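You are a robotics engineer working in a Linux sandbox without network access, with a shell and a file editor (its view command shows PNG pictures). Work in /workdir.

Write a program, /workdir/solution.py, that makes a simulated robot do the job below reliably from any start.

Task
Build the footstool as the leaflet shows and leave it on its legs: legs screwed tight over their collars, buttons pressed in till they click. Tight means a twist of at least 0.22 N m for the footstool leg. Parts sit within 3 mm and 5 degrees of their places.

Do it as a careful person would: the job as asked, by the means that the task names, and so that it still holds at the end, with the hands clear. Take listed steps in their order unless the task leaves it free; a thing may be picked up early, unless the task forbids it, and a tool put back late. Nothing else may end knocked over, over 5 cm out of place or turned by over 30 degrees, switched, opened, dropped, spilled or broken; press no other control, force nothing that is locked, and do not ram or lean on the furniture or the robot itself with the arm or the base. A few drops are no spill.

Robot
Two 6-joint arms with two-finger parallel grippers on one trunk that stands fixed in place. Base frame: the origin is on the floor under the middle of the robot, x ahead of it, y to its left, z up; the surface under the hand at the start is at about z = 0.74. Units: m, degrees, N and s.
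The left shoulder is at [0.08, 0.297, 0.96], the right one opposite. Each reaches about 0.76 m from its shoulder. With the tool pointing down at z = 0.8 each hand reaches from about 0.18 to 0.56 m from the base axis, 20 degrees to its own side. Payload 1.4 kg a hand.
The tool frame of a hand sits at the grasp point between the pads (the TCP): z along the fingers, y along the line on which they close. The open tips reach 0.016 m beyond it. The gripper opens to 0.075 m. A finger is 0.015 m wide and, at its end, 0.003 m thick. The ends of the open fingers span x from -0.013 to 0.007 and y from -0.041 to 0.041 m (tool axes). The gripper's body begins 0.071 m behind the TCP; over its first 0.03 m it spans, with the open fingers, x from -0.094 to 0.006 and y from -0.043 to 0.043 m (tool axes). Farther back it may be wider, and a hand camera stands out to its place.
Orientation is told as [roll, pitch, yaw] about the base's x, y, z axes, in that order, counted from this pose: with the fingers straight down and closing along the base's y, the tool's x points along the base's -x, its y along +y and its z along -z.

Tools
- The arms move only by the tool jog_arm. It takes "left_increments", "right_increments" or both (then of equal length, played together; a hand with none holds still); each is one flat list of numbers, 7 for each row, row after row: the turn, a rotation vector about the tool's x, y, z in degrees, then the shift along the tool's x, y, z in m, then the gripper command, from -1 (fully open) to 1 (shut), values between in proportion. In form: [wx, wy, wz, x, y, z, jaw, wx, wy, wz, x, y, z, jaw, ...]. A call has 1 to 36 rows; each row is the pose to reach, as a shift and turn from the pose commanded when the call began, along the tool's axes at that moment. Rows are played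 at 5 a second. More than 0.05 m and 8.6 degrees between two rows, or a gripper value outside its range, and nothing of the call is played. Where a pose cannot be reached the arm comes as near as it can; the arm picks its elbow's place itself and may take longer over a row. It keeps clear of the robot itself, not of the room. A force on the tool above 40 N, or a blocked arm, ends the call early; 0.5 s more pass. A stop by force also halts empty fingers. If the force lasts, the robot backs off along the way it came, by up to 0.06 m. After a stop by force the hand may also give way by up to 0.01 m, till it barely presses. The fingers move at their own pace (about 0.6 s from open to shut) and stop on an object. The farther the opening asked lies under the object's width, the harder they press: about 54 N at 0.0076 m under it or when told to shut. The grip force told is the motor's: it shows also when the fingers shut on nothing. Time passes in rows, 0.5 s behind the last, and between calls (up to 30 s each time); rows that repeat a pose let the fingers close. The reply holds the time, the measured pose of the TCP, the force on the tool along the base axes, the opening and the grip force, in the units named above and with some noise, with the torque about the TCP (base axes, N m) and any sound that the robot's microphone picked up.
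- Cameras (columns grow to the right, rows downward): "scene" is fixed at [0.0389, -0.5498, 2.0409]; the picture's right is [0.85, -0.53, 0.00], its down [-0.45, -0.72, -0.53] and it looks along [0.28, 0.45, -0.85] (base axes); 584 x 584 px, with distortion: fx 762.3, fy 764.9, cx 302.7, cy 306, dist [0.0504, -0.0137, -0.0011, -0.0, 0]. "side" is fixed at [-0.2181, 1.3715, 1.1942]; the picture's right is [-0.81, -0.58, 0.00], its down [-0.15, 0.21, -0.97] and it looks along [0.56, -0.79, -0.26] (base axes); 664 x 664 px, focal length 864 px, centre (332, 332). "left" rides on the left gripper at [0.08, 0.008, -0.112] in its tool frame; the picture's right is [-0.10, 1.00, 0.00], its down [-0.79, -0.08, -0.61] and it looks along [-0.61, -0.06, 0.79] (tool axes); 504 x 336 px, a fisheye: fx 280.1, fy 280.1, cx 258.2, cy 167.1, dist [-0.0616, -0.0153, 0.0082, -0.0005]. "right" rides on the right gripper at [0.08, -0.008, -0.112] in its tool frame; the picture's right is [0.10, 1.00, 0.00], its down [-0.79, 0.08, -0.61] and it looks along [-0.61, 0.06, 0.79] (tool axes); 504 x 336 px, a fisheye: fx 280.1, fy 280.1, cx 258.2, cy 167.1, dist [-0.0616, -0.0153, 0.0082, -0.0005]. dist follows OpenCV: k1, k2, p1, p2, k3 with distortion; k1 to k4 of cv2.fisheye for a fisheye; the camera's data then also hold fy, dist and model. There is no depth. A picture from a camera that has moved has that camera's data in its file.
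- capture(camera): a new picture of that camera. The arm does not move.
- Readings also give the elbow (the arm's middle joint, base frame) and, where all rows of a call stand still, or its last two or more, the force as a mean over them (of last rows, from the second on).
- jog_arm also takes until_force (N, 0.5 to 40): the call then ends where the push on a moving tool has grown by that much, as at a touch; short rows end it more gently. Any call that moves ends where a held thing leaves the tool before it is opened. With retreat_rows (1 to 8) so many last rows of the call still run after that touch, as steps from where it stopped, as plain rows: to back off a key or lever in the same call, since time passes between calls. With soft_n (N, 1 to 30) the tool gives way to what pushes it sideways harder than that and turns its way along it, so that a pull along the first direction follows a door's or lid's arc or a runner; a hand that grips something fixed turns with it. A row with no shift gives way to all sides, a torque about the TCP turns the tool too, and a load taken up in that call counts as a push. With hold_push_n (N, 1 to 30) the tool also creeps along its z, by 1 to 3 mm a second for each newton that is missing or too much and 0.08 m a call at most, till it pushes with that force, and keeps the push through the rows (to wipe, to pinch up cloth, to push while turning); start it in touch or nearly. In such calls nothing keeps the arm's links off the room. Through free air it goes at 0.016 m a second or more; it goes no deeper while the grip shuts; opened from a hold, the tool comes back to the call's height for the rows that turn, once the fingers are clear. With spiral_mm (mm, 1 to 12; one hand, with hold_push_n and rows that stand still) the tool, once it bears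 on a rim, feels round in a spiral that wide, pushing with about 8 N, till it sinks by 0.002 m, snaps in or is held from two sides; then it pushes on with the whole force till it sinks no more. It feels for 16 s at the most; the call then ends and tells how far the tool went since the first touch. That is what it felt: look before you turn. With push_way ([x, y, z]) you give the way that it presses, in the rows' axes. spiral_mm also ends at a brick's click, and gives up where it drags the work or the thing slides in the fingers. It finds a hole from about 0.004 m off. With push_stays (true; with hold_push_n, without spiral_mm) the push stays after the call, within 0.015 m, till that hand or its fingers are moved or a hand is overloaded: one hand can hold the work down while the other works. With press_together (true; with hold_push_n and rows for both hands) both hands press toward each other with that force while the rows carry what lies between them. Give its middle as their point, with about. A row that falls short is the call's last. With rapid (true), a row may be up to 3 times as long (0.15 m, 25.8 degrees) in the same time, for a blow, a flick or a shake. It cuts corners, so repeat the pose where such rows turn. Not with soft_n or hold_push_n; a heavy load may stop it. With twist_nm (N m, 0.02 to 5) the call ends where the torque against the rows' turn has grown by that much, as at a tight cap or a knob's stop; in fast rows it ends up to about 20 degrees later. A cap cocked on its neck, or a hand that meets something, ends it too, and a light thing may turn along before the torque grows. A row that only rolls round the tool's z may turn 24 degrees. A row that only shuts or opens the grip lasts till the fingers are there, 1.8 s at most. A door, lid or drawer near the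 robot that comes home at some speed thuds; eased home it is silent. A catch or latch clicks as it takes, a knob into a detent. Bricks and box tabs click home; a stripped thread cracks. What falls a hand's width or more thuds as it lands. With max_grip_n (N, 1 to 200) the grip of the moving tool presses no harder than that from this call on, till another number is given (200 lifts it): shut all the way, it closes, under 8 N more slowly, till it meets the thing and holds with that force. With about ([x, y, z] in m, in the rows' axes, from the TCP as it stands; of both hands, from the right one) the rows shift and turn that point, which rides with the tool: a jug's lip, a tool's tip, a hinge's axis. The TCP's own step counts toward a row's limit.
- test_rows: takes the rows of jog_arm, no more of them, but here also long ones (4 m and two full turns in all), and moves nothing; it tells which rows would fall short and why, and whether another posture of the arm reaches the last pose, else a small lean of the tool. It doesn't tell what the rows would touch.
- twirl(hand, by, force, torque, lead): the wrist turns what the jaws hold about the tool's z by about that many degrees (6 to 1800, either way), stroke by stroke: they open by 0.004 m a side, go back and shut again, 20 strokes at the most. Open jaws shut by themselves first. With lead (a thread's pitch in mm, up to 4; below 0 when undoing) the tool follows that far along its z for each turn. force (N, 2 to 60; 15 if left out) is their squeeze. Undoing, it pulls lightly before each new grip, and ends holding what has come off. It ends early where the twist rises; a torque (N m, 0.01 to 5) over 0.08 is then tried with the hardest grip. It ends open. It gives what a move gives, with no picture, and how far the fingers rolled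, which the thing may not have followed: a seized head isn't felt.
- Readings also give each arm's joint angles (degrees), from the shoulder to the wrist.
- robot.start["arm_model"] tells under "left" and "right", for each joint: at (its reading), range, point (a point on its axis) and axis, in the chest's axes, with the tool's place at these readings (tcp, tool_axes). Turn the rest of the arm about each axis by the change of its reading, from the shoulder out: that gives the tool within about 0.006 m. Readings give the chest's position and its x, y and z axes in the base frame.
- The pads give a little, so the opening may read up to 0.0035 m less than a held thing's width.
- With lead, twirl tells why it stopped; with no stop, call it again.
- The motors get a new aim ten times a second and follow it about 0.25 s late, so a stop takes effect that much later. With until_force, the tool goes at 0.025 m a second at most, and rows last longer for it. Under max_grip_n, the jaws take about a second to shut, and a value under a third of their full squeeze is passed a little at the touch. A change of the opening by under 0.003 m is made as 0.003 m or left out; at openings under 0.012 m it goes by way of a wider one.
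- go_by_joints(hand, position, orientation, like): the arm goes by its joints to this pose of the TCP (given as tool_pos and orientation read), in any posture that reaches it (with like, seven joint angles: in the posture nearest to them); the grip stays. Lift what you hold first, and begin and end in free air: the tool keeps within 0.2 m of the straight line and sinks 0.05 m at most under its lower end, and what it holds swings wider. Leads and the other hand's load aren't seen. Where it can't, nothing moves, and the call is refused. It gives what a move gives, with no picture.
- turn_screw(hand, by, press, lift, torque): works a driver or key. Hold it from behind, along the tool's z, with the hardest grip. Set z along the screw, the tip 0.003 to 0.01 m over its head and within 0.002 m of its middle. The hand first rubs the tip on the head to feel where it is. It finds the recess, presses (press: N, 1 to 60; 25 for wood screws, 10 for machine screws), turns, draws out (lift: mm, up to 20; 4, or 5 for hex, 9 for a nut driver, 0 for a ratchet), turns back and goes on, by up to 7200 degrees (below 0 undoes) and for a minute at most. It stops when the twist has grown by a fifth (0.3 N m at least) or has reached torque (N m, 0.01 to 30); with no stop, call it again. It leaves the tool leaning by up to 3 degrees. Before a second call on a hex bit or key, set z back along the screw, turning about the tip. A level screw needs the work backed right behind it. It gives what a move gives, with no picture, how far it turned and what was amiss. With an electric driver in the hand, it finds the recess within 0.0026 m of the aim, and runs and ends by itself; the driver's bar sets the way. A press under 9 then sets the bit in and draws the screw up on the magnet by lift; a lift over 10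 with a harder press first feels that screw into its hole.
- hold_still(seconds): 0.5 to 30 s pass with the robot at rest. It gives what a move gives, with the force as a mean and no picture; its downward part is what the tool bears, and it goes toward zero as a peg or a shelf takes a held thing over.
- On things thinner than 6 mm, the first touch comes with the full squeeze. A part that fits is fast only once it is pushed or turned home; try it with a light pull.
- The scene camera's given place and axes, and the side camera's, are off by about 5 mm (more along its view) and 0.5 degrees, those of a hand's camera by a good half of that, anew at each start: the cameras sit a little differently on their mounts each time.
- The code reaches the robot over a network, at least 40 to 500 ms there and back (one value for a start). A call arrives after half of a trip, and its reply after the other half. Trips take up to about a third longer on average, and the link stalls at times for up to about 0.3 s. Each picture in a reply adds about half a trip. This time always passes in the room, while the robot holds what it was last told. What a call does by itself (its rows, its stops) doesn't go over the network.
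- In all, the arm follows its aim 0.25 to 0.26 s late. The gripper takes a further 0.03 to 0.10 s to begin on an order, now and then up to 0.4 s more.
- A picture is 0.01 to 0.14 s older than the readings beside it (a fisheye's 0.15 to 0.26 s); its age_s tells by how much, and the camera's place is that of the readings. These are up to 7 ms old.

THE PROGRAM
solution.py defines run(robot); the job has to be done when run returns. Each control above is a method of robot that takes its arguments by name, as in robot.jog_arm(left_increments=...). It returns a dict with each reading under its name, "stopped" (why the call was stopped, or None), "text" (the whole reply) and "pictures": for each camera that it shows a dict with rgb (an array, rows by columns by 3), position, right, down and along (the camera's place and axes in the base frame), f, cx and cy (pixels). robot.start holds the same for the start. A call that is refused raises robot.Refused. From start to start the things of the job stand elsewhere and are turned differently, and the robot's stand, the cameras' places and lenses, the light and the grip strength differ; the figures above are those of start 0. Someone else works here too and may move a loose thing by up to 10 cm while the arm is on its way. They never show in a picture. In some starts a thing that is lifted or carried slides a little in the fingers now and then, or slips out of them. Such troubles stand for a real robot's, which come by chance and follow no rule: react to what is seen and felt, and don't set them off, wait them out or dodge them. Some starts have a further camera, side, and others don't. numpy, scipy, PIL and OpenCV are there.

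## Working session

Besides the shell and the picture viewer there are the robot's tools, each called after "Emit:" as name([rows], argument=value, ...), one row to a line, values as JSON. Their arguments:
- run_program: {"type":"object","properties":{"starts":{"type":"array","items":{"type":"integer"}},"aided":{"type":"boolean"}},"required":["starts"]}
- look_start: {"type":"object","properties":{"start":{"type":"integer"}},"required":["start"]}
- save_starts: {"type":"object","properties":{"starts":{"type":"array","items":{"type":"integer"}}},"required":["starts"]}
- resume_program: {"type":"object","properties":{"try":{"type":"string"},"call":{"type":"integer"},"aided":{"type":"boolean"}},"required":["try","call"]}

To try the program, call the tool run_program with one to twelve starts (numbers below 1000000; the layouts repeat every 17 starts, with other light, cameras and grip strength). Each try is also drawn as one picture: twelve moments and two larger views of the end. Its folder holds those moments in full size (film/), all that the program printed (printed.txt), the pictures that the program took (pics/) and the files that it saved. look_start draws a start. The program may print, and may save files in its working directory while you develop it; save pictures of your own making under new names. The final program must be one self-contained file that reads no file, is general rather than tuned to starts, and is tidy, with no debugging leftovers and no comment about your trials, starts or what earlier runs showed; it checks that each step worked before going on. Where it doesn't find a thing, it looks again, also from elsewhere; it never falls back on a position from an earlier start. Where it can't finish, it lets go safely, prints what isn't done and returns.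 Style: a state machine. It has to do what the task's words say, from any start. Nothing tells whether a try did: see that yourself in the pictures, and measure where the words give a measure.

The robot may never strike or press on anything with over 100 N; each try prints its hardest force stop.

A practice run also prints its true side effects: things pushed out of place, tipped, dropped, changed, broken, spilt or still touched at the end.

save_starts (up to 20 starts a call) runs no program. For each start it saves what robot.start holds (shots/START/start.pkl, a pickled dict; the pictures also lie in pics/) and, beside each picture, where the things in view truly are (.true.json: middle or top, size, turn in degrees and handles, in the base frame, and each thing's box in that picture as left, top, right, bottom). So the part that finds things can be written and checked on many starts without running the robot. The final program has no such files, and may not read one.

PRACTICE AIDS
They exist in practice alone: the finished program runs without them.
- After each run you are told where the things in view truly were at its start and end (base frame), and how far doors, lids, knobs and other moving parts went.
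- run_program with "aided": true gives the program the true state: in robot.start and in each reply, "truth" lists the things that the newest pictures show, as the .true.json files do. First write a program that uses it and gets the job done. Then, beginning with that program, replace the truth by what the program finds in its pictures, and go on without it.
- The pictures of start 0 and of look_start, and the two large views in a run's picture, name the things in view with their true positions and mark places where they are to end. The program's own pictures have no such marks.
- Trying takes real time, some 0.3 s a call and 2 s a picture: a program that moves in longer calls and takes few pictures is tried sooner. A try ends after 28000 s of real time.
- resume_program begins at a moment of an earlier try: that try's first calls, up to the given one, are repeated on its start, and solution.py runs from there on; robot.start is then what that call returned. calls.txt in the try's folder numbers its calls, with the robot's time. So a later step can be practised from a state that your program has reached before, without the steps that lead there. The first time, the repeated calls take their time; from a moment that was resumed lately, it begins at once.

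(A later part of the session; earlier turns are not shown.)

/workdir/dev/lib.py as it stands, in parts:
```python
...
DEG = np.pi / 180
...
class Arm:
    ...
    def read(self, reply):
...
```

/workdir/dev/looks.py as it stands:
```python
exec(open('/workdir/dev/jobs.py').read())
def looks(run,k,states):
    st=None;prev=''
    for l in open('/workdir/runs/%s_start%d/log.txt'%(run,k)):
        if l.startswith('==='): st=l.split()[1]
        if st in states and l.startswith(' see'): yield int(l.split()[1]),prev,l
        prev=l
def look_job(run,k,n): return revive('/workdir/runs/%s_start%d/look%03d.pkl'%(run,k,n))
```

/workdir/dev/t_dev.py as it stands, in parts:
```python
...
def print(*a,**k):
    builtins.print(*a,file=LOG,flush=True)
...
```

```bash
cd /workdir/dev; cat > /tmp/t.py <<'E'
exec(open('/workdir/dev/looks.py').read())
for n,_,l in looks('031',39,('buttons',)):
    if 1500<n<1740 and l.split()[2]=='l':
        j=look_job('031',39,n); a=j.arms[1]
        builtins.print(n,(a.q/DEG).round(),(a.aim-a.q)/DEG,a.sag/DEG,a.in_step)
E
python /tmp/t.py | sed -E 's/ +/ /g' | head -24; grep go_by ../runs/031_start39/calls.txt | tr '\n' ';'; grep -h "^STOP" ../runs/031_start39/log.txt | cut -c1-330
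```

```text
1506 [-30. 25. -15. -49. -2. -0.] [-0.07 1.2 -1.47 -0.68 0.7 0.39] [ 0.13 -0.24 -0.59 -0.12 1.15 0.22] True
1578 [-58. 60. -29. -13. 9. 4.] [ 0.24 1.29 -1.45 0.06 -0.65 0.65] [ 0.1 0.04 -0.38 -0.49 -0.31 0.2 ] True
1586 [-55. 65. -30. -16. 5. 13.] [-0.05 -1.38 0.84 -0.72 0.25 -0.15] [ 0.18 0.35 -0.34 0.45 -0.18 0.26] True
1596 [-55. 61. -31. -15. 6. 13.] [ 0.26 -1.36 -0.87 0.47 0.81 -0.14] [ 0.1 0.04 -0.05 -1.73 0.79 0.32] True
1603 [ -2. 36. 15. -41. 0. -34.] [-0.35 0.78 -0.84 0.62 -0.48 0.45] [-0.18 -0.52 0.06 -0.53 0.08 0.02] True
1612 [ 5. -1. 19. -26. -5. -35.] [ 0.44 -1.08 -0.9 0.59 -0.77 0.17] [ 0.31 0.16 -0.05 -0.42 -0.29 -0.21] True
1615 [ 0. 1. 19. -25. 7. 44.] [-0.46 0.76 -1.07 0.55 0.59 0.69] [-0.15 -0.4 -0.18 -0.44 -0.02 0.23] True
1651 [-37. 22. -13. -44. -5. -7.] [-0.26 1.68 -2.27 -0.22 -0.23 -0.49] [ 0.05 0.55 -1.13 0.54 0.3 -0.02] True
1661 [ 29. 19. 50. -67. -23. 91.] [ 0.74 0.85 0.26 0.05 -1.04 0.01] [ 0.45 0.02 -0.57 0.76 -0.58 -0.34] True
1666 [ 30. 31. 42. -66. -24. 78.] [ 0.51 1.01 0.47 -0.59 -0.78 -0.75] [ 0.23 0.07 -0.08 0. -0.39 -0.43] True
1671 [ 30. 24. 42. -59. -25. 78.] [ 0.24 -0.94 -0.82 0.51 -0.73 -0.08] [ 0.39 -0.07 -0.05 -0.09 -0.39 -0.43] True
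1674 [-26. 34. -34. -19. -0. -2.] [-0.31 1.25 -1.44 0.56 0.5 -0.27] [-0.12 0.36 -0.65 -0.09 0.09 -0.58] True
1679 [-26. 33. -28. -24. 0. -2.] [-0.4 -1.48 -1.2 0.57 0.88 0.31] [-0.18 -0.43 -0.23 -0.01 0.37 -0.07] True
1692 [-27. 39. -45. -11. 2. -3.] [-0.03 -4.04 8.21 -6.53 0.29 -0.25] [-0.23 -1.28 0.62 -1.21 0.41 0.03] True
1696 [-55. 56. -24. -23. -21. 68.] [ 0.03 1.29 -0.59 -3.5 0.94 0.4 ] [-0.18 -0.43 0.34 -2.06 1.14 0.15] True
1704 [-56. 60. -23. -30. -19. 69.] [ 0.33 1.99 -1.29 -2.62 1.13 -0.3 ] [ 0.06 0.24 0.17 -3. 2. 0.14] True
1712 [-56. 58. -27. -23. -18. 69.] [-0.04 -1.97 1.11 -3.89 2.23 -0.07] [-0.11 -0.61 1.02 -3. 2.15 0.24] True
1715 [-21. 30. -21. -9. -17. 97.] [ 0.41 -2.39 4.71 -6.19 -1.03 0.62] [ 0.25 -1.46 1.87 -3. 1.3 0.32] True
1721 [-21. 27. -15. -14. -20. 97.] [ 0.38 -4.58 6.34 -6.24 0.47 -0.15] [ 0.3 -3. 3. -3. -0.18 0.16] True
1735 [-21. 26. -14. -14. -20. 97.] [-0.09 -4.43 6.15 -6.02 0.32 -0.22] [ 0.08 -3. 3. -3. -0.33 0.09] True
2 2.3 s go_by_joints;4 7.8 s go_by_joints;679 1385.0 s go_by_joints;785 1601.7 s go_by_joints;807 1638.0 s go_by_joints;947 1949.8 s go_by_joints;1075 2211.5 s go_by_joints;1606 3190.5 s go_by_joints;2112 4152.4 s go_by_joints;STOP ['time: 1382.8', "left joints allow a turn about the tool's z of: [20.0, -60.0]", 'stopped in row 29 (left hand): the torque grew by the amount asked; the commanded pose is now the measured one'] [ -9.01  44.71 -27.61 -14.32  -9.2  -98.51] [  -9.1    43.25  -28.44  -13.43   -8.98 -101.49] [1.1 0.8 1. ]
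STOP ['time: 1599.3', "left joints allow a turn about the tool's z of: [230.0, -10.0]", 'stopped in row 4 (left hand): the torque grew by the amount asked; the commanded pose is now the measured one'] [ -1.1   12.42  21.2  -29.83  18.7   97.59] [  2.38   7.47  27.51 -46.8  -11.75 -41.35] [-1.6  1.6  0.5]
STOP ['time: 1635.7', "left joints allow a turn about the tool's z of: [220.0, -20.0]", 'stopped in row 5 (left hand): the torque grew by the amount asked; the commanded pose is now the measured one'] [ -0.91  11.34  23.02 -33.92  18.48  87.4 ] [  2.86   7.56  28.15 -47.5  -11.8  -41.8 ] [0.  1.6 1.5]
STOP ['time: 1947.4', "left joints allow a turn about the tool's z of: [190.0, -50.0]", 'stopped in row 11 (left hand): the torque grew by the amount asked; the commanded pose is now the measured one'] [-46.7    4.82  29.64 -43.09  15.78  58.9 ] [-42.76   4.42  29.94 -46.65 -11.96 -40.33] [-0.8 -0.2 -0.1]
STOP ['time: 2206.7', 'left hand out of reach, approached as far as the arm can: row 2 (row 2: joint 4 at its end (1 is at the shoulder); short by 0.003 m and 0.0 degrees)', "left joints allow a turn about the tool's z of: [0.0, -40.0]"] [-43.1   65.59 -69.3   -1.    41.49  73.51] [-45.58  54.99 -50.18 -11.92  39.69  74.94] [-1.
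STOP ['time: 3188.3', "left joints allow a turn about the tool's z of: [80.0, -160.0]", 'stopped in row 4 (left hand): the held thing left the tool; the commanded pose is now the measured one'] [ -1.91  38.72  16.81 -45.3   -0.69 -34.  ] [ -2.21  39.62  17.39 -45.63  -1.36 -34.45] [-1.1  1.2  1.7]
STOP ['time: 4150.2', 'left hand out of reach, approached as far as the arm can: row 4 (row 4: joint 4 at its end (1 is at the shoulder); short by 0.003 m and 1.0 degrees)', "left joints allow a turn about the tool's z of: [10.0, -10.0]"] [ -35.11   32.97  -21.7    -2.89   20.18 -100.31] [-35.52  33.94 -20.71  -5.68  21.12 -99.5
```

```bash
cd /workdir/dev; wc -l src/*.py; cat cfg.py; cat src/40_arm.py
```

```text
   263 src/00_head.py
   273 src/05_parts.py
   155 src/10_view.py
   199 src/20_belief.py
   199 src/25_trace.py
   179 src/30_world.py
   199 src/35_search.py
   245 src/40_arm.py
   178 src/50_plan.py
   166 src/55_scout.py
   624 src/60_handle.py
   119 src/65_screw.py
   167 src/70_turn.py
    92 src/75_pad.py
   273 src/90_job.py
  3331 total
runs=['031']; until=None; limit=5800; short=False


# ---------------------------------------------------------------- moving an arm

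STIFFNESS = np.array([80.0, 80.0, 80.0, 10.0, 10.0, 10.0])
FRICTION = np.array([0.25, 1.1, 1.0, 0.62, 0.58, 0.64]) * DEG
SAG = np.array([0, 0, -0.2, 0.05, 0, 0.1]) * DEG
NIP = np.array([0, 0, -0.009])


class Arm:
    """One arm. Postures are true joint angles; the aims sent allow for errors, friction and load."""

    def __init__(self, robot, side):
        self.robot, self.side = robot, side
        self.heard = []
        self.read(robot.start)
        self.aim, self.jaw = self.q.copy(), OPEN
        self.in_step = False
        self.slack, self.way = np.zeros(6), np.zeros(6)
        self.sag, self.friction = SAG.copy(), FRICTION.copy()
        self.burden, self.burden_at = np.zeros(3), NIP
        self.held = self.move = self.gripped = None
        self.greys = []
        picture = robot.start["pictures"].get(side) or robot.capture(camera=side)["pictures"][side]
        u, _, vt = np.linalg.svd(np.array([picture["right"], picture["down"], picture["along"]]).T)
        self.errors = Errors(side, inv(forward(side, self.q)) @ pose(picture["position"], u @ vt))

    def read(self, reply):
        side, sign = self.side, SIDE[self.side]
        j = reply[side + "_joint angles"]
        q = np.array([-sign * j[0], j[1], j[3] - 90, j[4] - 90, sign * (j[5] - 90), sign * j[6]]) * DEG
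        told = pose(reply[side + "_tool_pos"],
                    Rotation.from_euler("xyz", reply[side + "_orientation"], degrees=True).as_matrix())
        weights = np.repeat([5.0, 0.75], 3)
        A = jacobian(side, q) * weights[:, None]
        self.q = q + np.linalg.solve(A.T @ A + np.eye(6), A.T @ (gap(forward(side, q), told) * weights))
        self.opening = reply[side + "_grip_width"]
        self.force = np.array(reply[side + "_contact_force"])
        self.torque = np.array(reply[side + "_ft_torque"])
        self.reply = reply
        if reply.get("heard"):
            self.heard.append(str(reply["heard"]))
            print("HEARD", reply["heard"])  # DEV

    def load_torques(self, q=None):
        """What the outer force that the hand is meant to bear puts on the joints."""
        q = self.q if q is None else q
        if not self.burden.any():
            return np.zeros(6)
        q = q + self.errors.values[Errors.ZERO]
        return self.burden @ jacobian(self.side, q, carry(forward(self.side, q), self.burden_at))[:3]

    @property
    def posture(self):
        return self.errors.joints(self.q, self.slack, self.load_torques())

    @property
    def pose(self):
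        return self.hand_at(self.posture)

    def hand_at(self, posture):
        return self.errors.stand() @ forward(self.side, posture)

    def reach(self, T):
        return inverse(self.side, inv(self.errors.stand()) @ T)

    def room(self, posture, weight=np.zeros(3), at=NIP):
        """How far from the joints' limits a posture is, and the aim that would bear a weight in it."""
        q = posture - self.errors.values[Errors.ZERO]
        if norm(weight) < 2:
            return joint_room(q)
        T, places, axes, _ = chain(self.side, posture)
        point = T[..., :3, 3] + (T[..., :3, :3] @ at[..., None])[..., 0]
        torques = np.sum(axes * cross(point[..., None, :] - places, weight), -1)
        give = np.sum(torques ** 2 / STIFFNESS, -1) / norm(weight) - 5 * MM * norm(weight)
        return np.min([joint_room(q), joint_room(q - torques / STIFFNESS) + 2 * DEG,
                       np.interp(np.nan_to_num(give), [0.02, 0.045, 0.06], [90, 10, 1.55]) * DEG], 0)

    def within_limits(self, posture):
        """The posture within the joints' limits that brings the hand nearest to where this one would."""
        low, high = self.errors.values[Errors.ZERO] + [JOINT_LOW + DEG, JOINT_HIGH - DEG]
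        T, q, weights = forward(self.side, posture), np.clip(posture, low, high), np.repeat([1, 0.1], 3)
        for _ in range(4 * (q != posture).any()):
            J = jacobian(self.side, q) * weights[:, None] * ((q > low) & (q < high))
            step = np.linalg.solve(J.T @ J + 1e-3 * np.eye(6), J.T @ (weights * gap(forward(self.side, q), T)))
            q = np.clip(q + step, low, high)
        return q

    def clicked(self):
        """Whether something has been heard to snap in, and not to pop out again."""
        sounds = " ".join(self.heard)
        return max(sounds.rfind("snap"), sounds.rfind("click")) > sounds.rfind("pop")

    def pace(self):
        """A heavy load is moved slowly."""
        return 1 - 0.6 * ramp(norm(self.burden), 1, 6)

    def look(self):
        """Pictures come late, so the arm first has to stand still for a moment."""
        self.read(self.robot.hold_still(seconds=0.5))
        return View(self.robot.capture(camera=self.side)["pictures"][self.side], self)

    def rows_to(self, aim, back, length):
        """The rows that take the aim on to this one, as counted in a call, none of them too long."""
        step = gap(forward(self.side, self.aim), forward(self.side, aim))
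        count = int(max(norm(step[:3]) / 0.047, norm(step[3:]) / (8 * DEG)) / length) + 1
        steps, self.aim = back @ forward(self.side, np.linspace(self.aim, aim, count + 1)[1:]), aim
        return np.c_[rotvec(steps[:, :3, :3]) * TOOL_AXES / DEG, steps[:, :3, 3] * TOOL_AXES,
                     np.full(count, np.clip(1 - 2 * self.jaw / OPEN, -1, 1))].tolist()

    def eased(self, q, neutral):
        """A call counts as blocked if it ends farther off its aim than the force told accounts for. Gives a safe aim
        if one is needed: first the joints' friction is taken up the other way, then the hand is left to give."""
        J = jacobian(self.side, q)
        off = J[:3] @ (self.aim - q)
        excess = unit(off) @ (J[:3] - 5 * MM * STIFFNESS * inv(J).T[:3])
        best = neutral - 0.7 * self.friction * np.sign(excess)
        now, lowest = excess @ (self.aim - q), excess @ (best - q)
        if norm(off) < 0.046 or now < 0.036:
            return None
        print("  eased", np.array([norm(off), now, lowest]) / MM)  # DEV
        aim = self.aim + (best - self.aim) * ramp(0.035, now, min(lowest, now - MM))
        return q + (aim - q) * 0.045 / max(lowest, 0.045)

    def send(self, steps, **options):
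        """Play steps: the joints' aim, the readings that it should lead to, the aim without friction, the opening."""
        self.regain_step()
        while steps:
            back, rows = inv(forward(self.side, self.aim)), []
            while steps and len(rows) < 29:
                aim, q, neutral, self.jaw = steps.pop(0)
                rows += self.rows_to(np.clip(aim, JOINT_LOW, JOINT_HIGH), back, 3 if options.get("rapid") else 1)
            aim = self.eased(q, neutral)
            if aim is not None:
                rows += self.rows_to(np.clip(aim, JOINT_LOW, JOINT_HIGH), back, 1)
            self.read(self.robot.jog_arm(**{self.side + "_increments": sum(rows, [])}, **options))
            if self.reply["stopped"] or "out of reach" in self.reply["text"]:
                print("STOP", [l for l in self.reply["text"].split("\n") if not l.startswith(("left_", "right_", "chest"))], self.q / DEG, self.aim / DEG, self.force)  # DEV
                self.lose_step()
                if "torque grew" in str(self.reply["stopped"]):
                    return
                raise Trouble(f"the {self.side} arm was stopped: {self.reply['stopped'] or 'out of reach'}")

    def lose_step(self):
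        self.aim, self.in_step = self.q + self.sag, False

    def regain_step(self):
        """After a call that ended at an aim of the robot's own choosing, set a known one."""
        if not self.in_step:
            aim = np.clip(self.q + self.sag, JOINT_LOW + DEG, JOINT_HIGH - DEG)
            T = forward(self.side, aim)
            with suppress(self.robot.Refused):
                self.read(self.robot.go_by_joints(
                    hand=self.side, position=T[:3, 3].tolist(), like=self.reply[self.side + "_joint angles"],
                    orientation=Rotation.from_matrix(T[:3, :3]).as_euler("xyz", degrees=True).tolist()))
                self.aim, self.in_step = aim, True

    def follow(self, postures, rest=2, jaw=None, burden=None, free=True, **options):
        """Go through postures, a row each. In free air, learn how far each joint trails its aim."""
        if not np.isfinite(postures).all():
            raise Trouble(f"the {self.side} arm cannot reach that far")
        jaws = np.broadcast_to(self.jaw if jaw is None else jaw, len(postures))
        burdens = np.linspace(self.burden, self.burden if burden is None else burden, len(postures) + 1)
        start = last = self.q
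        steps, way = [], np.zeros(6)
        idle = self.aim + self.load_torques() / STIFFNESS - self.q - self.sag
        idle = np.clip(idle, -0.8 * self.friction, 0.8 * self.friction)
        for posture, self.burden, jaw in zip(postures, burdens[1:], jaws):
            load = self.load_torques(posture - self.errors.values[Errors.ZERO])
            q = self.errors.readings(posture, self.slack, load)
            moving = np.abs(q - last) > 0.03 * DEG
            way, last = np.where(moving, np.sign(q - last), way), np.where(moving, q, last)
            neutral = q + self.sag - load / STIFFNESS
            steps.append((neutral + np.where(way, way * self.friction, idle), q, neutral, jaw))
        self.send(steps + steps[-1:] * rest, **options)
        went = self.q - start
        far = np.abs(last - start) > 0.5 * DEG
        self.slack = np.where(far, way, np.clip(self.slack + went / (0.1 * DEG), -1, 1))
        if free and rest:
            short = np.clip(last - self.q, -DEG, DEG) * np.abs(way)
            turned = (way * self.way < 0) & ~far
            share = np.where(turned, 0.4, 0.1)
            self.friction = np.clip(self.friction + share * short * way, 0.4 * FRICTION, 1.6 * FRICTION)
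            self.sag = np.clip(self.sag + (0.95 - share) * short, -3 * DEG, 3 * DEG)
        self.way = np.where(way != 0, way, self.way)

    def glide(self, T, step=0.012, partly=False, **options):
        """Go straight to a pose; if it need be reached only partly, as near as the joints allow."""
        start, way = self.pose, gap(self.pose, T)
        count = int(max(norm(way[:3]), 0.2 * norm(way[3:])) / step) + 1
        postures = self.reach(np.array([moved(start, way * (i + 1) / count) for i in range(count)]))
        postures = [self.within_limits(posture) for posture in postures if np.isfinite(posture).all()]
        short = gap(self.hand_at(postures[-1]), T) if postures else way
        if not postures or max(norm(short[:3]), 0.1 * norm(short[3:])) > (0.03 if partly else 0.004):
            raise Trouble(f"the {self.side} arm cannot reach {np.round(T[:3, 3], 3)}")
        self.follow(postures, **options)

    def miss(self, T, point=NIP):
        return carry(T, point) - carry(self.pose, point)

    def settle(self, T, within=2.5 * MM, point=NIP, **options):
        for _ in range(3):
            if norm(self.miss(T, point)) > within:
                self.glide(T, **options)

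    def wrist_turn(self, point, way):
        """The turn of the wrist's joints that shifts a point of the hand this way, seen from above."""
        posture = self.posture
        J = jacobian(self.side, posture, carry(forward(self.side, posture), point))[:2] * [0, 0, 0, 1, 1, 0]
        return way[..., :2] @ np.linalg.solve(J @ J.T + 0.03 ** 2 * np.eye(2), J)

    def nudge(self, point, goal, within=0.5 * MM):
        """Bring a point of the hand over a goal by the wrist alone, whose joints move most finely."""
        for _ in range(5):
            way = goal - carry(self.pose, point)
            print("  nudge", way / MM)  # DEV
            if norm(way[:2]) < within:
                break
            self.follow([self.posture + self.wrist_turn(point, 0.85 * way)])

    def grip(self, opening, **options):
        """Move the fingers alone."""
        self.jaw = opening
        row = [0.0] * 6 + [float(np.clip(1 - 2 * opening / OPEN, -1, 1))]
        for _ in range(3):
            self.read(self.robot.jog_arm(**{self.side + "_increments": row}, **options))
            if self.reply["stopped"]:
                self.lose_step()
            if opening or self.reply[self.side + "_grip_force"] > 8:
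                break

    def swing(self, *postures, pace=1.0, **options):
        """Go by the joints through these postures, starting and ending gently."""
        corners = [self.posture, *postures]
        path = np.vstack([np.linspace(a, b, 12) for a, b in zip(corners, corners[1:])])
        T = forward(self.side, path)
        turns = norm(rotvec(T[1:, :3, :3] @ T[:-1, :3, :3].transpose(0, 2, 1)))
        rows = np.max([norm(np.diff(T[:, :3, 3], axis=0)) / 0.04, turns / (6.8 * DEG),
                       np.abs(np.diff(path, axis=0)).max(1) / (12 * DEG)], 0)
        rows = np.r_[0, np.cumsum(rows / pace + 1e-9)]
        count = int(rows[-1]) + 2
        steps = np.minimum(1, np.minimum(np.arange(count) + 1.2, np.arange(count)[::-1] + 0.8) / 2)
        at = np.cumsum(steps) / steps.sum() * rows[-1]
        self.follow(np.array([np.interp(at, rows, joint) for joint in path.T]).T, **options)
```

```bash
cd /workdir/dev; cat src/60_handle.py | sed -n 1,330p
```

```text
# ---------------------------------------------------------------- taking hold and letting go

TIP = 19 * DEG


def tipping(shape, T, back, angle=TIP):
    """The motion that raises a resting part on the side that lies this way, while its far edge stays down."""
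    R = Rotation.from_rotvec(angle * cross(back, Z).reshape(-1, 3)).as_matrix().reshape(back.shape + (3,))
    corners = carry(T, shape.corners)
    heel = corners[(R[..., 2, :] @ corners.T).argmin(-1)]
    return pose(heel * [1, 1, 0] + corners[:, 2].min() * Z - (R @ heel[..., None])[..., 0], R)


class Grasp(NamedTuple):
    """Poses of a hand in a part's frame: before it shuts, once it is shut, and where it comes from and goes back to.
    Where the part reaches up to the wrist, the last joint has to stay turned to one side (+1 or -1)."""
    open: np.ndarray
    shut: np.ndarray
    entry: np.ndarray
    side: int = 0

    def at(self, T):
        return Grasp(T @ self.open, T @ self.shut, T @ self.entry, self.side + 0 * (T @ self.open)[..., 0, 0])

    def pick(self, index):
        return Grasp(*(hands[index] for hands in self))

    @property
    def back(self):
        return unit((self.entry - self.open)[..., :3, 3])


class Grasps:
    """The ways to hold a kind of part: a row for each way, a column for each like turn of the part."""

    def __init__(self, shape, turns, opening, squeeze, mass, lift, centre=np.zeros(3)):
        self.shape, self.turns, self.opening, self.squeeze = shape, pose(R=turns), opening, squeeze
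        self.weight, self.lift, self.centre = -9.81 * mass * Z, lift, centre
        self.all = Grasp(*np.zeros((3, 0, len(turns), 4, 4)), np.zeros((0, len(turns))))
        self.widths = self.costs = self.fitting_costs = np.zeros(0)
        self.bulky = shape in (STOOL, PAD)

    def add(self, grasp, width, cost, fitting_cost=0.0):
        self.all = Grasp(*(np.vstack([old, [new]]) for old, new in zip(self.all, grasp.at(self.turns))))
        self.widths, self.costs = np.r_[self.widths, width], np.r_[self.costs, cost]
        self.fitting_costs = np.r_[self.fitting_costs, fitting_cost]

    def nip(self, width, level, pitches, by_tips=True, at=np.eye(4), skew=0.0, cost=0.0, fitting_cost=0.0, side=0):
        """Nip at a level, or with the fingers' lowest corner on it, tilted about the closing line."""
        for pitch in np.array(pitches) * DEG:
            rise = by_tips * 0.007 * (np.cos(pitch) + abs(np.sin(pitch)))
            T = pose((level + rise) * Z - ry(pitch) @ NIP, ry(pitch))
            entry = at @ shifted(T, self.lift * Z)
            self.add(Grasp(at @ pose(R=rz(skew)) @ T, at @ T, entry, side), width, cost + pitch ** 2 + max(pitch, 0),
                     fitting_cost + 4 * ramp(abs(pitch), 28 * DEG, 55 * DEG))
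        return self

    def placed(self, grasp, T):
        """A grasp's poses with the part at this pose. Small parts, however they lie, are taken from above."""
        hands = grasp.at(T)
        if self.shape is STOOL:
            steeper = tipping(STOOL, T, hands.back) @ hands.entry
            return hands._replace(entry=pose(hands.entry[..., :3, 3], steeper[..., :3, :3]))
        return hands if self.bulky else hands._replace(entry=shifted(hands.open, self.lift * Z))

    def stages(self, grasp, T, aim):
        """The hand's poses, empty and laden, where the part is to be "taken" from a pose, or "put" or "fitted" there."""
        hands = self.placed(grasp, T)
        empty = hands.open if aim == "taken" or aim == "put" and self.shape is PAD else hands.shut
        laden, entries = hands.shut, [hands.entry]
        if self.bulky and aim != "fitted":
            laden = tipping(self.shape, T, hands.back) @ laden
            if self.shape is PAD:
                entries = [shifted(hands.entry, up * Z) for up in (4 * MM, 0.04, 0.08)]
            elif aim == "put":
                empty = tipping(self.shape, T, hands.back, TIP / 2) @ empty
        return [shifted(empty, 4 * MM * Z), *entries], [shifted(laden, up * Z) for up in (4 * MM, 0.035)]

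    def strain(self, arm, grasp, empty, laden):
        """A cost for stages near the joints' limits; infinite out of reach."""
        centres = (inv(grasp.shut) @ np.r_[self.centre, 1])[..., :3]
        others = [stiff(arm, T) for T in empty[1:]] + [stiff(arm, T, self.weight, centres) for T in laden[1 - self.bulky:]]
        wrist = np.any(grasp.side) and grasp.side * (grasp.side * 52 * DEG - arm.reach(laden[0])[..., 5]) > 0
        return stiff(arm, empty[0]) + np.max(others, 0) + np.where(wrist, np.inf, 0)

    def cramped(self, space, grasp, T, aim):
        """A cost for grasps that come near the joints' limits or other things; infinite if they are barred."""
        empty, laden = self.stages(grasp, T, aim)
        costs = self.strain(space.arm, grasp, empty, laden) + 20 * empty[0][..., 2, 1] ** 2 * (not self.bulky)
        if self.shape is PAD and aim == "fitted":  # It may sag in the fingers, which the wrist has to make up for.
            sagged = [laden[0] @ pose(R=turn(axis, angle)) for axis in (0, 2) for angle in both(4 * DEG)]
            costs += np.minimum(np.max([stiff(space.arm, hand) for hand in sagged], 0), 5)
        if aim == "taken" and self.shape.radius < 0.1:
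            eyes = (empty[1] @ space.arm.errors.drawn_mount)[..., :3, 3]
            costs += 5 * hidden(T[:3, 3], eyes.reshape(-1, 3), space.bodies, 0.0).reshape(costs.shape)
        for stage in empty + laden * self.bulky:
            some = np.isfinite(costs)
            room = space.room(space.arm.reach(stage[some]), self.opening, load=False)
            costs[some] += np.where(room > 1.5 * MM, 4 * ramp(room, 5 * MM, 0), np.inf)
        some = np.isfinite(costs)
        for stage in empty[:2] * bool(some.any()):  # The robot keeps its arms well off its own body.
            balls = arm_balls(space.arm, space.arm.reach(stage[some]), self.opening)
            costs[some] += 3 * ramp(room_around(*balls, [(PLATFORM, np.eye(4))]), 0.028, 0.008)
        return costs


def rail_grasps(shape):
    """The frame is held across a long rail, from below. Between its legs the hand has little play;
    then the rail may also be held from its outer edge or its top."""
    grasps = Grasps(shape, END_FOR_END, 0.06, 200, *((0.68, 0.04) if shape is FRAME else (1.1, 0.05, -0.022 * Z)))
    for R in END_FOR_END:
        below = pose(0.08 * Y, rx(np.pi) @ R)
        if shape is FRAME:
            grasps.nip(0.04, -0.0105, PITCHES[:-3], at=below)
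        else:
            for side in (1, -1):
                for pitch, aside in ((10, -0.018), (15, -0.03)):
                    grasps.nip(0.04, -0.0105, [pitch], at=below @ pose(aside * X), cost=-40 * aside, side=side)
            grasps.nip(0.025, -0.034, PITCHES[:-2], at=pose(0.1 * Y, rx(-np.pi / 2) @ R))
            grasps.nip(0.04, -0.016, PITCHES[:-2], at=pose(0.08 * Y, R))
    return grasps


def slat_grasps():
    """A slat is held across its width. Fingers that come askew turn it straight as they shut."""
    grasps = Grasps(SLAT, END_FOR_END, 0.07, 200, 0.04, 0.04)
    for along, skew, _ in grid([-0.06, -0.03, 0, 0.03, 0.06], [-32, 0, 32], [0]):
        grasps.nip(0.04, -0.004, PITCHES, at=pose(along * Y, rz(np.pi / 2)), skew=skew * DEG,
                   cost=(along / 0.04) ** 2 + (skew / 20) ** 2)
    return grasps


def edge_grasps(depth):
    """The pad is held by an edge, with one finger slid this deep into the gap that its dowels leave."""
    def hand(pitch, slant, roll, aside, opening, level):
        R = ry(pitch * DEG) @ rx(slant * DEG) @ rz(roll * DEG)
        tips = grid(both(0.007), [(opening / 2 + 0.003) * np.sign(roll)], [-0.016]) @ R.T
        return pose([depth, aside, level] - np.r_[tips[:, :2].mean(0), tips[:, 2].min()], R)

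    grasps, hull = Grasps(PAD, END_FOR_END, OPEN, 200, 0.5, depth + 0.028), PAD.hull()
    for side, asides, cost in ((pose(-0.1495 * X), [-0.06, 0, 0.06], 1.0),
                               (pose(-0.11 * Y, rz(np.pi / 2)), [-0.1, -0.06, 0, 0.06, 0.1], 0.0)):
        for slant, roll, aside in grid(np.arange(-50, 51, 10), both(90), asides):
            for pitch, steep in ((-71, 0), (-65, 3)):
                T = hand(pitch, slant, roll, aside, OPEN, -0.0315)
                grasp = Grasp(T, hand(-90, slant, roll, aside, 0.045, -0.0255), shifted(T, -grasps.lift * X))
                room = np.min(hull.distance(carry(side @ T, HAND_BALLS[:, :3])) - HAND_BALLS[:, 3])
                awkward = steep + (slant / 40) ** 2 + (aside / 0.065) ** 2 + 6 * ramp(room, 0.015, 0)
                if room > 2 * MM:
                    grasps.add(grasp.at(side), 0.0455, cost + awkward)
    return grasps


PITCHES = (40, 30, 20, 10, 0, -10, -20, -28, -35, -40, -44, -48, -52)
GRASPS = {grasps.shape: grasps for grasps in (
    Grasps(COLLAR, ALL_ROUND, 0.056, 30, 0.05, 0.035).nip(0.042, -0.0027, PITCHES),
    Grasps(BUTTON, ALL_ROUND, 0.046, 25, 0.005, 0.035).nip(0.026, -0.005, PITCHES + (-56,))
    .nip(0.026, 0, (-110, -90, -70, 70, 90, 110), False, fitting_cost=np.inf)
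    .nip(0.026, -0.0027, (40, 20, 0, -20, -40, -48), at=pose(R=rx(np.pi)), cost=1, fitting_cost=np.inf),
    Grasps(LEG, ALL_ROUND, 0.047, 30, 0.07, 0.05).nip(0.032, 0.003, PITCHES, False)
    .nip(0.0275, 0.045, (0, -20, -40, -52, -60, -68, -75, -82), False, cost=0.3, fitting_cost=np.inf)
    .nip(0.032, 0.003, (-125, -105, -87, -68, 55, 70, 87, 105, 125), False, cost=0.3, fitting_cost=np.inf),
    slat_grasps(), rail_grasps(FRAME), rail_grasps(STOOL), edge_grasps(0.021))}
IN_HAND = np.r_[1.5 * MM, 0.7 * MM, 1.5 * MM, 1.2 * DEG, 3 * DEG, 1.2 * DEG]
RELAY_COST = 1.5


class Move(NamedTuple):
    """A part is taken by a hand with a grasp; if it has to be passed on, it is put down at a stop."""
    cost: float
    part: Part = None
    arm: Arm = None
    grasp: Grasp = None
    width: float = None
    stop: np.ndarray = None


def least(costs):
    return min(grasps.min() for grasps in costs.values())


def cheapest(moves):
    return min(moves, key=lambda move: move.cost, default=Move(np.inf))


def strokes(part):
    """Ways by which a fingertip may draw a lying part along, and the tip's own way for each. A leg rolls under it."""
    if part.shape is LEG:
        along = unit(part.pose[:3, 2] * [1, 1, 0])
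        ways = grid(np.linspace(-0.135, 0.135, 7), [-0.016, 0, 0.016], [0])
        return [ways @ [along, rolling * cross(Z, along), Z] for rolling in (1, 2)]
    return [np.vstack([length * ALL_ROUND[::2] @ X for length in (0.025, 0.045, 0.07, 0.12)])] * 2


class Handler(Scout):
    """Picks parts up, passes them from hand to hand by way of the table, and puts them in place."""

    def holds(self, part, T, aim="taken", among=None, but=()):
        """For each arm, the cost of each grasp of the part, were it at this pose; infinite where among is."""
        grasps, costs = GRASPS[part.shape], {}
        for arm in self.arms:
            space = Space(self.world, arm, [part, *but] + self.world.of(SLAT) * (part.shape is PAD), alone=True)
            own = grasps.costs / 2 + (grasps.fitting_costs if aim == "fitted" else 0)
            rows = np.isfinite(own if among is None else own + among[arm].min(1))
            costs[arm] = np.full(grasps.all.open.shape[:2], np.inf)
            if rows.any():
                costs[arm][rows] = own[rows, None] + grasps.cramped(space, grasps.all.pick(rows), T, aim)
        return costs

    def fits(self, part, T):
        return self.holds(part, shifted(T, 0.024 * Z * (part.shape is PAD)), "fitted")

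    def link(self, part, start, end):
        """The best move between two poses, given the costs of the grasps at each."""
        moves, grasps = [], GRASPS[part.shape]
        for arm in self.arms:
            costs = start[arm] + end[arm].min(1)[:, None]
            costs = costs + max(part.mishaps, self.setbacks) * self.dice.uniform(0.5, 1.5, costs.shape)
            best = np.unravel_index(costs.argmin(), costs.shape)
            moves.append(Move(costs[best], part, arm, grasps.all.pick(best), grasps.widths[best[0]]))
        return cheapest(moves)

    def free_spots(self, part, arms, shunned=(), size=None):
        """Poses in which the part could stand on the table, the roomiest and handiest for these arms first."""
        world = self.world
        spots = CHART[::5, ::5].reshape(-1, 3) + 0.008 * Z
        spots = spots[world.table.distance(spots) < -0.035]
        size = size or norm(part.shape.corners[:, :2]).max()
        costs = 0.5 * norm(spots - part.place) + ramp(world.table.distance(spots), -0.09, -0.035)
        for shape, T in [*world.bodies(part), *world.fixtures, *shunned]:
            height = carry(T, shape.corners)[:, 2].max() - TABLE
            room = prism(carry(T, shape.corners), 0, 2).distance(spots) - size
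            costs += np.where(room > 0.016, 1.5 * ramp(room, 0.045 + 0.4 * min(height, 0.15), 0.01), np.inf)
        for arm in arms:
            out = norm((spots - ROOT[arm.side])[:, :2])
            costs += np.where(out < 0.67, 3 * ramp(out, 0.42, 0.67) ** 2 + 2 * ramp(out, 0.28, 0.18), np.inf)
        for _ in range(30):
            if not np.isfinite(costs.min()):
                return
            spot = spots[costs.argmin()]
            costs[norm(spots - spot) < 0.04] = np.inf
            yield pose([*spot[:2], TABLE - part.shape.corners[:, 2].min()], rz(heading(part.pose)))

    def relays(self, part, start, spots, end):
        """Moves that leave a part at one of these spots, fit to be taken on. A button would topple, so it is laid down."""
        for spot in spots if np.isfinite(least(start) + least(end)) else ():
            moves = []
            for stop in shifted(TOPPLED.poses, [*spot[:2, 3], TABLE]) if part.shape is BUTTON else [spot]:
                move = self.link(part, start, self.holds(part, stop, "put", start))
                if np.isfinite(move.cost):
                    onward = self.link(part, self.holds(part, stop, among=end), end)
                    moves.append(move._replace(cost=move.cost + RELAY_COST + onward.cost, stop=stop))
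            if np.isfinite(cheapest(moves).cost):
                yield cheapest(moves)

    def plan(self, part, goal):
        """The next move that takes the part toward a pose, directly if that can be done."""
        start, end = self.holds(part, part.pose), self.fits(part, goal)
        moves = [self.link(part, start, end)]
        if part.shape is PAD:
            return moves[0]
        giver, taker = (min(self.arms, key=lambda arm: costs[arm].min()) for costs in (start, end))
        if moves[0].cost > start[giver].min() + end[taker].min() + RELAY_COST + 1 + part.mishaps:
            moves += islice(self.relays(part, start, self.free_spots(part, {giver, taker}), end), 3)
        if cheapest(moves).cost > 18 and lean(part.pose) > 20 * DEG and np.isfinite(start[giver].min()):
            moves.append(self.tumble(part, giver, start))
        if cheapest(moves).cost == np.inf > least(end):
            moves += islice(self.relays(part, start, self.free_spots(part, [giver]), start), 1)
        return cheapest(moves)

    def tumble(self, part, arm, start):
        """A move that stands a fallen part up, or lays it so that it can be stood up, or at least more nearly."""
        moves, grasps = [], GRASPS[part.shape]
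        for spot in islice(self.free_spots(part, [arm], size=part.shape.radius), 0, 12, 3):
            standing = self.holds(part, spot, "put")
            moves.append(self.link(part, start, standing)._replace(stop=spot))
            for lie in (lie for lie in LIES if lie.shape is part.shape and 0 < lie.tilt < 100):
                for stop in shifted(grasps.turns[::4] @ lie.poses[0], [*spot[:2, 3], TABLE]):
                    move = self.link(part, start, self.holds(part, stop, "put", start))
                    if np.isfinite(move.cost):
                        onward = self.link(part, self.holds(part, stop, among=standing), standing).cost
                        moves.append(move._replace(cost=move.cost + min(onward + 2, 10 + 4 * lean(stop)), stop=stop))
        move = cheapest(moves)
        return move._replace(cost=move.cost + 4)

    def fetch(self, parts, goal):
        """Get one of these parts into a hand that can take it to the goal. Gives that arm."""
        for _ in range(6):
            parts = sorted(parts, key=lambda part: norm(part.place - goal[:3, 3]) + 0.2 * part.mishaps)
            move = Move(np.inf)
            for part in parts:
                move = cheapest([move, self.plan(part, goal)])
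                if move.cost < 7:
                    break
            if move.cost > 7 and self.make_room(move.part or parts[0]) or move.cost == np.inf and self.drag(parts[0]):
                continue
            if not np.isfinite(move.cost):
                break
            print("fetch", move.part, move.arm.side, "cost %.1f" % move.cost, "pitch %.0f" % (lean(move.grasp.open) / DEG), move.stop is not None and move.stop[:3, 3])  # DEV
            self.pick(move)
            if move.stop is None:
                return move.arm
            self.put_down(move.arm, move.stop)
            parts = [move.part]
        raise Trouble(f"no hand can bring the {parts[0]} to its place")

    def shift(self, move):
        print("shift", move.part, move.arm.side, "cost %.1f" % move.cost, "pitch %.0f" % (lean(move.grasp.open) / DEG), move.stop[:3, 3], "%.0f" % (heading(move.stop) / DEG))  # DEV
        self.pick(move)
        self.put_down(move.arm, move.stop)

    def make_room(self, part):
        """Move a loose neighbour away if it badly hinders the best grasp of a part. Tells whether it did."""
        small = [other for other in self.world.parts
                 if other is not part and other.bearer is None and other.shape.radius < 0.1]
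        free = self.holds(part, part.pose, but=small)
        if not least(free) + 2.5 < least(self.holds(part, part.pose)) + part.mishaps:
            return False
        move = self.link(part, free, free)
        middles, radii = arm_balls(move.arm, move.arm.reach(part.pose @ move.grasp.open)[None], OPEN)
        rooms = {other: room_around(middles, radii, [(other.shape, other.pose)])[0] for other in small}
        shunned = [obstacle(prism(middles[0, :-LINK_COUNT], 0, 1))]
        return any(rooms[other] < 0.015 and self.put_aside(other, shunned) for other in sorted(small, key=rooms.get))

    def put_aside(self, part, shunned):
        """Move a part to a free spot outside the shunned bodies. Tells whether that could be done."""
        start = self.holds(part, part.pose)
        arm = min(self.arms, key=lambda arm: start[arm].min())
```

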